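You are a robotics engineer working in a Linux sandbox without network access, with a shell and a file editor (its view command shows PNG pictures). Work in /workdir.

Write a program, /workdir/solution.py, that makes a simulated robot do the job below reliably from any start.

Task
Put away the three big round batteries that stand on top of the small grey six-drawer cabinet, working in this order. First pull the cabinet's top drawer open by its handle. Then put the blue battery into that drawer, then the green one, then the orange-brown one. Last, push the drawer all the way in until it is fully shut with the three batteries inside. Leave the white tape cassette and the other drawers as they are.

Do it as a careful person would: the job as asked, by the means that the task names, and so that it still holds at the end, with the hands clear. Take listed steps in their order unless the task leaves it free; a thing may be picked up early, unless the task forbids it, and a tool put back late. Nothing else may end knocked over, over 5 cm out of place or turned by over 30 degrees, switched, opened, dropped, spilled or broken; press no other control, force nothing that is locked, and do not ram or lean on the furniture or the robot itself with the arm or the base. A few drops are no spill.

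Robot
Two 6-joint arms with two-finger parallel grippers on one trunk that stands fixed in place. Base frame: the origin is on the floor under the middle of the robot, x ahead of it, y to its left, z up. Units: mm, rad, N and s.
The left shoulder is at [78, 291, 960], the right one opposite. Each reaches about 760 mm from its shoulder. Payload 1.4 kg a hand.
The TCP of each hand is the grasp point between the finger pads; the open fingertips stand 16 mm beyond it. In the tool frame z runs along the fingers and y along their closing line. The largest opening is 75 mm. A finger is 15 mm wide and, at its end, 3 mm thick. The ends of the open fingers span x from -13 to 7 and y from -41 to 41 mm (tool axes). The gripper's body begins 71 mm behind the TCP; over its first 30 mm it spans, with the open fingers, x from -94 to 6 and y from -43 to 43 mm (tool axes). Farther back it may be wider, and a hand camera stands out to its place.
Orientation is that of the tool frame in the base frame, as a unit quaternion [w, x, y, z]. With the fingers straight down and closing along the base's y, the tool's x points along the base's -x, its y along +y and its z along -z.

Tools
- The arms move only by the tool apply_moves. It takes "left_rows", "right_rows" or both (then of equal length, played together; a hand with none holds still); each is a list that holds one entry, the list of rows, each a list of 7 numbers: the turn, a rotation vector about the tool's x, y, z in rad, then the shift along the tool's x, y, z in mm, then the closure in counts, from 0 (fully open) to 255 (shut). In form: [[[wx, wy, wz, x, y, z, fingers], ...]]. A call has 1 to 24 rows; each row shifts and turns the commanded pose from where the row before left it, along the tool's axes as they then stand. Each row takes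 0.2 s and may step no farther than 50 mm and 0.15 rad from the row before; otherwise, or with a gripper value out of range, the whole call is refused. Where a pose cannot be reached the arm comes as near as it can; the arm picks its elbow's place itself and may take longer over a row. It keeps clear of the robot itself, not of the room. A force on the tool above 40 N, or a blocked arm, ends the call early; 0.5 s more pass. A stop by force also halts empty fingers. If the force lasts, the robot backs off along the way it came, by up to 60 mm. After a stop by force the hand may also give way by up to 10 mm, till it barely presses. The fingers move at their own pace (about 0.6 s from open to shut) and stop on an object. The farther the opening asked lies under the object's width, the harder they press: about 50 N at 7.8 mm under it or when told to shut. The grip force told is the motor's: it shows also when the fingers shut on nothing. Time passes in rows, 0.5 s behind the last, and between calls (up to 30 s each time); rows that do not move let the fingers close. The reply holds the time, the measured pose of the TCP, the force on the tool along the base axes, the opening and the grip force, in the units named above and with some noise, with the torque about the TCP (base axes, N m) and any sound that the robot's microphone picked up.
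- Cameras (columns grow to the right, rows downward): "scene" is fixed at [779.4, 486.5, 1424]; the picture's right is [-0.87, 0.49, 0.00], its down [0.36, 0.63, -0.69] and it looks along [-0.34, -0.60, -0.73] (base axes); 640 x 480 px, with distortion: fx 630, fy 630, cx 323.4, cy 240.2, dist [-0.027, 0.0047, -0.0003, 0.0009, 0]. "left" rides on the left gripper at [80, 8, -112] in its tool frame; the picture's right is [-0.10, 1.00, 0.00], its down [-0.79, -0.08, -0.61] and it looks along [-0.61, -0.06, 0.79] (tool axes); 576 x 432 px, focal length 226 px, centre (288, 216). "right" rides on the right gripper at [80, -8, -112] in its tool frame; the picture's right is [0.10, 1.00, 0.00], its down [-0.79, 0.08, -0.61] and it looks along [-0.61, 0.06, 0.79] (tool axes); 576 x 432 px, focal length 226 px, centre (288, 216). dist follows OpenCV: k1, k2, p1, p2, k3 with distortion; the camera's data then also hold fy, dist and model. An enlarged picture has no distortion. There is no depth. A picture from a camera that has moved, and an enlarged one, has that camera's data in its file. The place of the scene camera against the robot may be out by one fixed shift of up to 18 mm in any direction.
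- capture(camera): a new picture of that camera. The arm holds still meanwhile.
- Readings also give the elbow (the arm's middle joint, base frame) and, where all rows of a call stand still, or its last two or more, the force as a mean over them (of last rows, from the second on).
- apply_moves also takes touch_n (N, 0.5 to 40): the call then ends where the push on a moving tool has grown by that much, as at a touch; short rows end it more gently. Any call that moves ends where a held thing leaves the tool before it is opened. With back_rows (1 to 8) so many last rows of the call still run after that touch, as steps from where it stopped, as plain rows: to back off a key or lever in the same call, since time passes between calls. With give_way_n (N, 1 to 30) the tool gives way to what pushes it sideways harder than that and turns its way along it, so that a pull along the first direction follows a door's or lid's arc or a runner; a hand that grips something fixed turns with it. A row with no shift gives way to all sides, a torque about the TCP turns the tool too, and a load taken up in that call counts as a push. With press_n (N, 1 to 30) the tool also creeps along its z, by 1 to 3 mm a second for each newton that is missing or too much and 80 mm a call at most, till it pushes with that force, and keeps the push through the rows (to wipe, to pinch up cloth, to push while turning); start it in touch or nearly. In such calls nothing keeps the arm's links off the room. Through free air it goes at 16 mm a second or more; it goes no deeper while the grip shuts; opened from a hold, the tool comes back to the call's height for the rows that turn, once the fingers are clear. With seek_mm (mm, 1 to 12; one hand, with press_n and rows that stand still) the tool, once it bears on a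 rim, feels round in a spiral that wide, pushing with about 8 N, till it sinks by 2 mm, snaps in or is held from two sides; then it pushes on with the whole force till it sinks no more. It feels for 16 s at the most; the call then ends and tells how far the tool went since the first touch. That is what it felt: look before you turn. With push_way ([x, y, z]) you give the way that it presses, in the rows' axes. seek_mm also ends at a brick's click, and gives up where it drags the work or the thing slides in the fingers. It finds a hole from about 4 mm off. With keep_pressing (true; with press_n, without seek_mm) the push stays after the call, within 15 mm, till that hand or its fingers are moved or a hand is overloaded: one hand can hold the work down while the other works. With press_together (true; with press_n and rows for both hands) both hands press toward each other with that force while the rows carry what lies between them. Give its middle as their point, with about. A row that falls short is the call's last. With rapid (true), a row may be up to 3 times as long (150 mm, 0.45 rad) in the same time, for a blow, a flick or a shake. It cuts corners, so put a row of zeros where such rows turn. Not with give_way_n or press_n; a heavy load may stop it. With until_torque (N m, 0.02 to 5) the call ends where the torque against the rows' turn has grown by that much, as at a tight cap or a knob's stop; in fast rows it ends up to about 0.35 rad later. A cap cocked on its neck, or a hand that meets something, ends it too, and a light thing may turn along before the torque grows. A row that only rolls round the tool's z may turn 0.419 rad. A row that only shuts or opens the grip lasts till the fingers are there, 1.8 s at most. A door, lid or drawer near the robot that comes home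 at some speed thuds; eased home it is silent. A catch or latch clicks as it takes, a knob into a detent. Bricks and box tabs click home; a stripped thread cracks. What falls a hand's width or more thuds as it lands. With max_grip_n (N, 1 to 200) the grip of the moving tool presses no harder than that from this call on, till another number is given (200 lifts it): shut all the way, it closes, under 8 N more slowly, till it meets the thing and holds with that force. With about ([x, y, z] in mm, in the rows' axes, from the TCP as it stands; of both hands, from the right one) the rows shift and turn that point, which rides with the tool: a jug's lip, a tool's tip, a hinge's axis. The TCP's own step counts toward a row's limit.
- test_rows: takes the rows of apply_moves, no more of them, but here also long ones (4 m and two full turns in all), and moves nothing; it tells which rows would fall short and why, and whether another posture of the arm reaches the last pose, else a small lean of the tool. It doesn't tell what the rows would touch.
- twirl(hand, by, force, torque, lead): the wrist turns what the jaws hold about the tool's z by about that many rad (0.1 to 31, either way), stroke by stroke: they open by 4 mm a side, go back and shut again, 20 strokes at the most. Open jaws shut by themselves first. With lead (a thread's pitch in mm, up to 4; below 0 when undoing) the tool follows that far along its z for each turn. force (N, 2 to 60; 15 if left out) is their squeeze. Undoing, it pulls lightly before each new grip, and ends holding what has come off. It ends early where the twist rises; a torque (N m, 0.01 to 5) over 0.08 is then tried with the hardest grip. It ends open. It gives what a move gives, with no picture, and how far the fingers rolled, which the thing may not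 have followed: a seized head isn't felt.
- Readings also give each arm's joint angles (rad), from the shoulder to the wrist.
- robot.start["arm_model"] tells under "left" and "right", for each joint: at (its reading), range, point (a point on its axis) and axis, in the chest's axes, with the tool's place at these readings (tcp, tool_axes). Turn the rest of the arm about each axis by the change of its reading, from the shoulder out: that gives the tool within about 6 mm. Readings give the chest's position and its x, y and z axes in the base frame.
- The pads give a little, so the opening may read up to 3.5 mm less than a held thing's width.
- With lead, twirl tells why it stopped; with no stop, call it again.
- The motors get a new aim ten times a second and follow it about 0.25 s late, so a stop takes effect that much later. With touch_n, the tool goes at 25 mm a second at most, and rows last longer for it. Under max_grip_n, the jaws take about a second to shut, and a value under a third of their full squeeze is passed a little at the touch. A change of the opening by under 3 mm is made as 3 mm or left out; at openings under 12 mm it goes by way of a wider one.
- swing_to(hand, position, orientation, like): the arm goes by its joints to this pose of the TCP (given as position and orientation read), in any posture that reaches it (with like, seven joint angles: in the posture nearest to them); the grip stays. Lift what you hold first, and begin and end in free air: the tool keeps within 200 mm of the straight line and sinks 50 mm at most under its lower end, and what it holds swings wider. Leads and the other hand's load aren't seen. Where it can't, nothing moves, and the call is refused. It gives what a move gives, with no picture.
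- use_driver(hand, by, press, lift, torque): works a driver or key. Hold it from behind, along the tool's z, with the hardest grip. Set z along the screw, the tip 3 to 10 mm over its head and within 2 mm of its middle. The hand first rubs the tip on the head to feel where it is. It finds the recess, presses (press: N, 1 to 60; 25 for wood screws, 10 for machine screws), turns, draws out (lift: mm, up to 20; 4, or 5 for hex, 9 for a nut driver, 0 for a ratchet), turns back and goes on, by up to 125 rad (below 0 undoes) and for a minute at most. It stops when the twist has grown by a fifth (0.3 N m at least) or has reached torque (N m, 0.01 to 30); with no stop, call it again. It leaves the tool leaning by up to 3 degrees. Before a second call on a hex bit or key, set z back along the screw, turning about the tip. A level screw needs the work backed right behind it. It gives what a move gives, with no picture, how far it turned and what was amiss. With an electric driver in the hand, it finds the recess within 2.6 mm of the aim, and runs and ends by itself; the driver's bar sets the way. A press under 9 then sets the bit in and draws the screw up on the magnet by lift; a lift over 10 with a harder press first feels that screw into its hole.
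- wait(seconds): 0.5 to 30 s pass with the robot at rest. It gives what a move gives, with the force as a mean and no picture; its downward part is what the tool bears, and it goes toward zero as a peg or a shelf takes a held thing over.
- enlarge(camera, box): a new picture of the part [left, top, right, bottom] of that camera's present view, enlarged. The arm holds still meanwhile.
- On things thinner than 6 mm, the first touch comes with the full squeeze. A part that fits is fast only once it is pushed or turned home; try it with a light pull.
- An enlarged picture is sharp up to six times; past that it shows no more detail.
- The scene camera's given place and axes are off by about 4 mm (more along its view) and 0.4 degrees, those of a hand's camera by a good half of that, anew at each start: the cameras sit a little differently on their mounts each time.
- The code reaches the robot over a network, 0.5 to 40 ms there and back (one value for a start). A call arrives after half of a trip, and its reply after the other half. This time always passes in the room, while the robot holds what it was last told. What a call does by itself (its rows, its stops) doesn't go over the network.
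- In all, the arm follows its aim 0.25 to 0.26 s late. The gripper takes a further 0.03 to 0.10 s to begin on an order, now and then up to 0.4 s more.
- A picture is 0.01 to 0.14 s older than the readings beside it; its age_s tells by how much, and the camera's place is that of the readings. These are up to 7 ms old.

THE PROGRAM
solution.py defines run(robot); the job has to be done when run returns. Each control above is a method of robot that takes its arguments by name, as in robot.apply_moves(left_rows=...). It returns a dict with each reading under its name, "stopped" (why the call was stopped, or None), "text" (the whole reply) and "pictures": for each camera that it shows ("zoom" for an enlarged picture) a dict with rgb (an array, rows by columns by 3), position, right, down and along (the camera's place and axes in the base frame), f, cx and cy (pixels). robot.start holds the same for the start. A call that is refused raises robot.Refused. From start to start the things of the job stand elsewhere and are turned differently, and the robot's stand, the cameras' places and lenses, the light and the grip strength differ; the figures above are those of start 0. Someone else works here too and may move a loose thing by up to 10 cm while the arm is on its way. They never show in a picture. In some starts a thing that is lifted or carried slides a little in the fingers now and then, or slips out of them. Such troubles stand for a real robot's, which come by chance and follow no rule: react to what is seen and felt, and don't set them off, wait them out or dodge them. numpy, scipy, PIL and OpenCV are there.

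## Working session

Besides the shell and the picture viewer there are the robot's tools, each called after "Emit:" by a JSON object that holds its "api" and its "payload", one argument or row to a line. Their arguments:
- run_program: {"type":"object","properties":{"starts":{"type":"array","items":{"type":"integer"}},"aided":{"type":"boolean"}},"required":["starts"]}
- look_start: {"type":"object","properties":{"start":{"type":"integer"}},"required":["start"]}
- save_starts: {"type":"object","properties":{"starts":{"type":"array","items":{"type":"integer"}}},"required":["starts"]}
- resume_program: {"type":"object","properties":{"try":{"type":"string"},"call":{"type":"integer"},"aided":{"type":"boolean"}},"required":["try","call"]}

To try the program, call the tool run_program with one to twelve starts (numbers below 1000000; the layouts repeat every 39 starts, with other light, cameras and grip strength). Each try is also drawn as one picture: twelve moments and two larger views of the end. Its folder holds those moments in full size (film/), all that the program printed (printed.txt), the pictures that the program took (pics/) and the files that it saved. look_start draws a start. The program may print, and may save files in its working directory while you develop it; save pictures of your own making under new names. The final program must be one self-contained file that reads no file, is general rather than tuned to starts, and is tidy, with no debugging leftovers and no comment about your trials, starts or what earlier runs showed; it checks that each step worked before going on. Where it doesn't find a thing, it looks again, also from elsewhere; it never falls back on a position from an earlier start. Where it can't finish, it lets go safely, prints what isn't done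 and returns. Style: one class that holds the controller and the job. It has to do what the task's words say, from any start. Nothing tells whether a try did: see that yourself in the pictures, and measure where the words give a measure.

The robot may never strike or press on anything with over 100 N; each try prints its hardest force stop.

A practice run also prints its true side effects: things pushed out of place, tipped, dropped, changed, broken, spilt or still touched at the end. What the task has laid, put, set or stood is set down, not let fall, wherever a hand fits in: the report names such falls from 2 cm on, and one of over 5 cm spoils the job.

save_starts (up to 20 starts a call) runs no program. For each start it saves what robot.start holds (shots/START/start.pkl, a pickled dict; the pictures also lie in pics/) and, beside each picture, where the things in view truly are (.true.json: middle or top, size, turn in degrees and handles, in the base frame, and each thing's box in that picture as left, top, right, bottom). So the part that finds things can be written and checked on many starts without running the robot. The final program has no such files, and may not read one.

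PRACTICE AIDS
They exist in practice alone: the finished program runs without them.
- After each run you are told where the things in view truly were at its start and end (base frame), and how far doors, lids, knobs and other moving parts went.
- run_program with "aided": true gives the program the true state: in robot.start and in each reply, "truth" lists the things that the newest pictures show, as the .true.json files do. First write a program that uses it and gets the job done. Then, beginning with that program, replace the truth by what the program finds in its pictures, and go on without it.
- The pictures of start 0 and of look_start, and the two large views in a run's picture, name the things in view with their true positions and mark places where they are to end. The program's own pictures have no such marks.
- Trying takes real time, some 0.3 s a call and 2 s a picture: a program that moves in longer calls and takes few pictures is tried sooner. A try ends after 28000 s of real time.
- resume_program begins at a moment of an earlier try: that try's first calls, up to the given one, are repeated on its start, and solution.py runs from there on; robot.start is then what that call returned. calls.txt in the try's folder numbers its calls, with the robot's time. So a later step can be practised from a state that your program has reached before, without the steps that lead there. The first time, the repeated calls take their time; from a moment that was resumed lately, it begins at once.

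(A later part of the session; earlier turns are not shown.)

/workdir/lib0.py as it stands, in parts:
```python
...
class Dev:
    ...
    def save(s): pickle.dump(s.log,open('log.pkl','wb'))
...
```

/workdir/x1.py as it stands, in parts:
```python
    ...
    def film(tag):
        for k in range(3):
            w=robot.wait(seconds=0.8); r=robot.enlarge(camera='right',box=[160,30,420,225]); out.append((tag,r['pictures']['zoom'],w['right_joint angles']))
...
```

View /workdir/runs/062_start300/film.png

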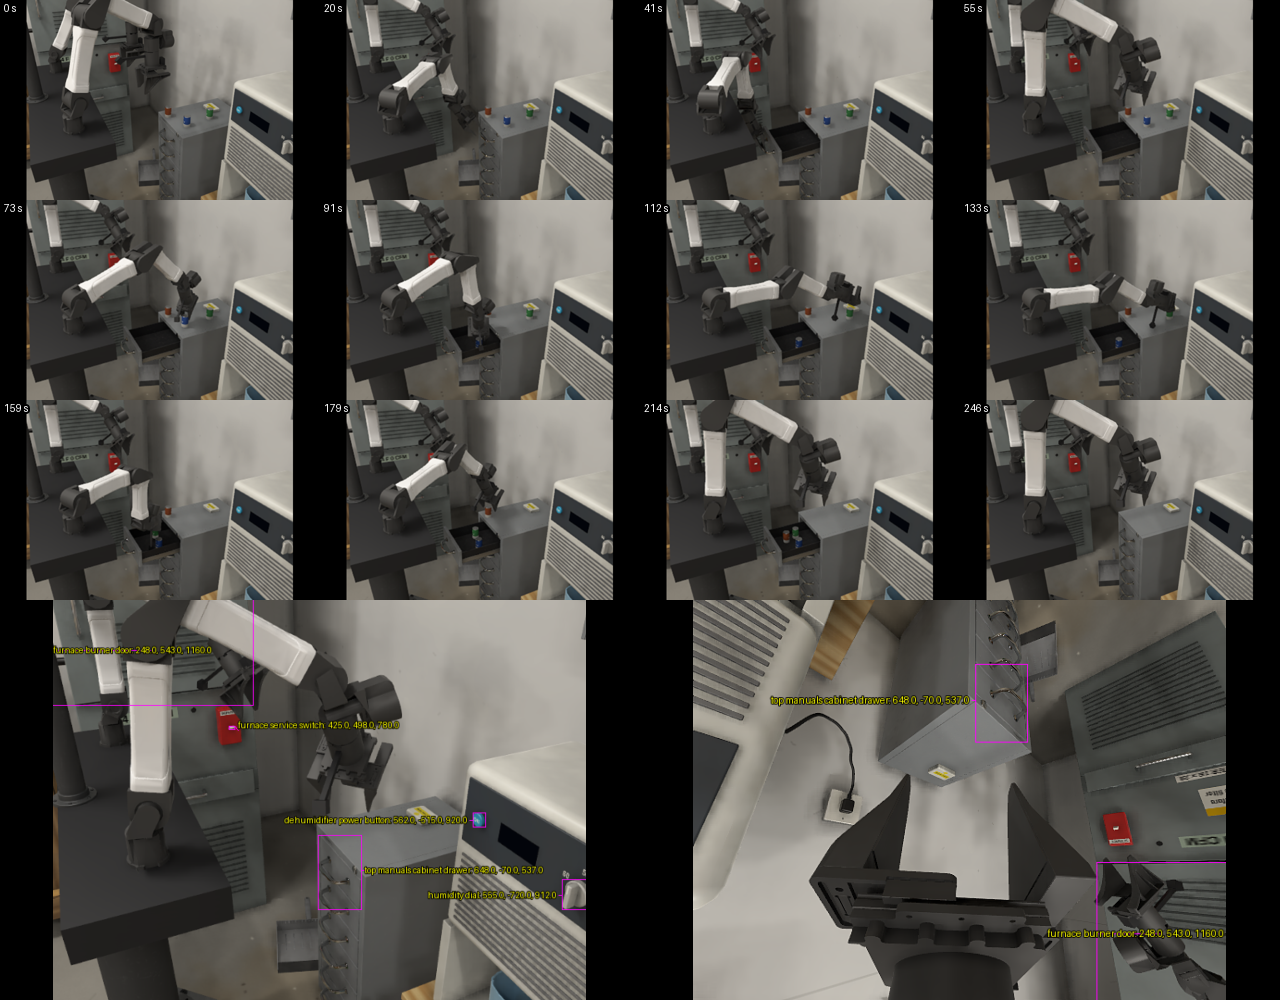

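View /workdir/runs/062_start303/film.png

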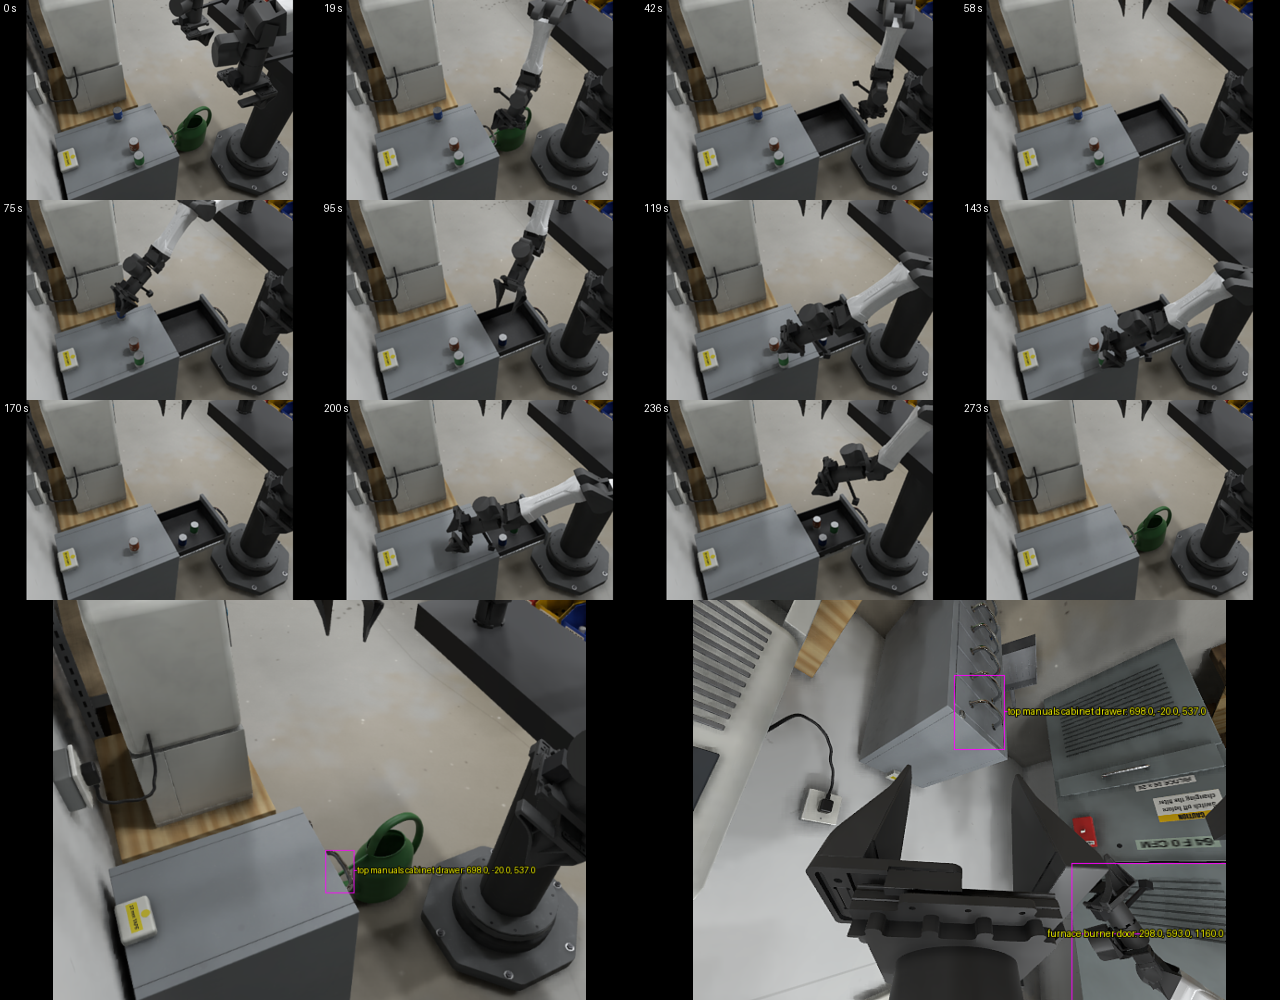

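View /workdir/runs/062_start305/film.png

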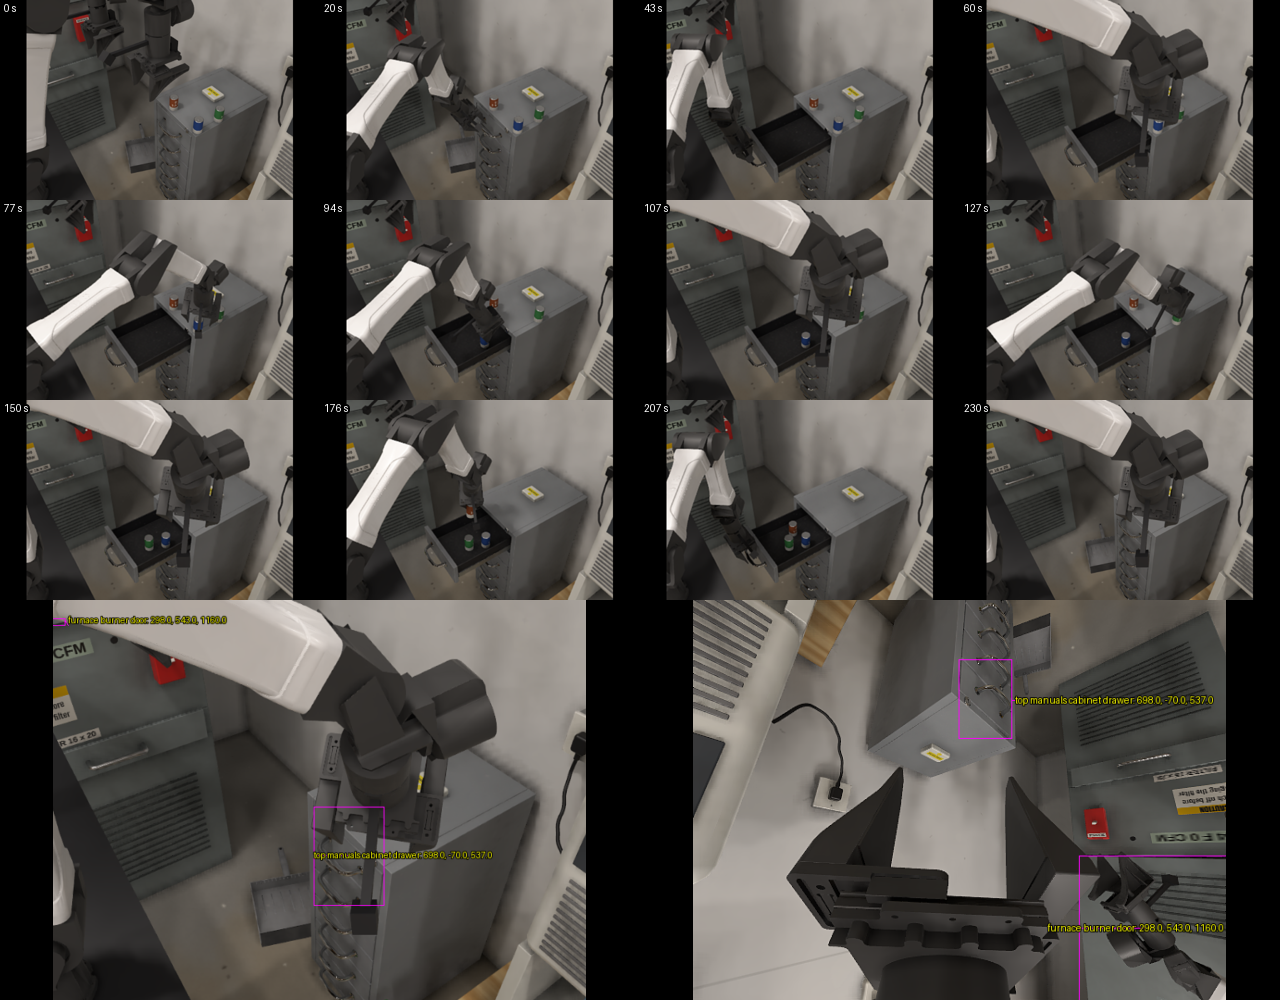

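```bash
cd /workdir; ls runs/062_start303 runs/062_start303/pics | head -30; ls runs/062_start303/pics | tail -30; head -c 1500 runs/062_start303/calls.txt
```

```text
runs/062_start303:
calls.txt
film
film.png
pics
printed.txt
solution.py

runs/062_start303/pics:
000_left.json
000_left.png
000_right.json
000_right.png
000_scene.json
000_scene.png
003_zoom.json
003_zoom.png
004_zoom.json
004_zoom.png
005_zoom.json
005_zoom.png
011_zoom.json
011_zoom.png
012_zoom.json
012_zoom.png
013_zoom.json
013_zoom.png
019_right.json
019_right.png
022_right.json
196_zoom.json
196_zoom.png
199_zoom.json
199_zoom.png
202_zoom.json
202_zoom.png
210_zoom.json
210_zoom.png
214_left.json
214_left.png
215_zoom.json
215_zoom.png
220_zoom.json
220_zoom.png
228_zoom.json
228_zoom.png
229_zoom.json
229_zoom.png
230_zoom.json
230_zoom.png
235_right.json
235_right.png
237_right.json
237_right.png
253_zoom.json
253_zoom.png
254_zoom.json
254_zoom.png
255_zoom.json
255_zoom.png
1 2.6 s apply_moves
2 4.7 s apply_moves
3 4.7 s enlarge
4 4.7 s enlarge
5 4.7 s enlarge
6 7.3 s test_rows
7 9.2 s apply_moves
8 9.3 s test_rows
9 11.2 s apply_moves
10 11.2 s enlarge
11 11.4 s enlarge
12 11.7 s enlarge
13 13.7 s test_rows
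14 13.7 s test_rows
15 13.7 s test_rows
16 16.8 s apply_moves
17 16.8 s capture
18 19.3 s apply_moves
19 19.3 s capture
20 20.9 s apply_moves
21 22.6 s apply_moves
22 23.9 s apply_moves
23 25.7 s apply_moves
24 28.8 s apply_moves
25 30.7 s apply_moves
26 32.6 s apply_moves
27 34.5 s apply_moves
28 36.4 s apply_moves
29 41.7 s apply_moves
30 42.4 s apply_moves
31 43.7 s apply_moves
32 45.2 s apply_moves
33 47.1 s apply_moves
34 48.8 s apply_moves
35 50.9 s apply_moves
36 50.9 s test_rows
37 52.4 s apply_moves
38 52.4 s test_rows
39 55.5 s apply_moves
40 55.5 s enlarge
41 55.8 s enlarge
42 55.9 s enlarge
43 56.3 s test_rows
44 57.8 s apply_moves
45 57.8 s test_rows
46 59.1 s apply_moves
47 59.1 s enlarge
48 59.3 s enlarge
49 59.5 s enlarge
50 60.8 s test_rows
51 64.3 s apply_moves
52 65.8 s apply_moves
53 65.9 s capture
54 66.1 s enlarge
55 67.0 s enlarge
56 69.7 s apply_moves
57 69.7 s enlarge
58 71.1 s apply_moves
59 72.8 s apply_moves
60 74.9 s apply_moves
61 76.8 s apply_moves
62 76.8 s enlarge
63 76.9 s test_rows
64 81.2 s apply_moves
65 81.2 s capture
66 81.4 s enlarge
67 82.8 s apply_moves
68 84.1 s apply_moves
69 85.4 s apply_moves
70 87.9 s apply_moves
71 87.9 s enlarge
72 89.6 s apply_moves
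73 90.9 s apply_moves
74 92.4 s apply_moves
```

```bash
cd /workdir && cat > sheet.py <<'E'
import sys
from PIL import Image, ImageDraw
out=sys.argv[1]; runs=sys.argv[2:]
rows=[]
for r in runs:
    im=Image.open(f'runs/{r}/film.png').convert('RGB').crop((0,0,1280,600))
    ImageDraw.Draw(im).text((600,2),r,fill=(255,255,0))
    rows.append(im)
S=Image.new('RGB',(1280,600*len(rows)))
for i,im in enumerate(rows): S.paste(im,(0,600*i))
S.save(out)
E
python3 sheet.py v/s1.png 062_start301 062_start302 062_start304; python3 sheet.py v/s2.png 062_start306 062_start307 062_start308; python3 sheet.py v/s3.png 062_start309 062_start310 062_start311; grep -hv -E '^[0-9]+ [0-9.]+ s [a-z_]+$' runs/062_*/calls.txt | head; cat runs/062_*/printed.txt | sort | uniq -c
```

```text
     12 Done: open the top drawer.
     12 Done: put the blue battery in.
     12 Done: put the green battery in.
     12 Done: put the orange-brown battery in.
     12 Done: shut the drawer.
```

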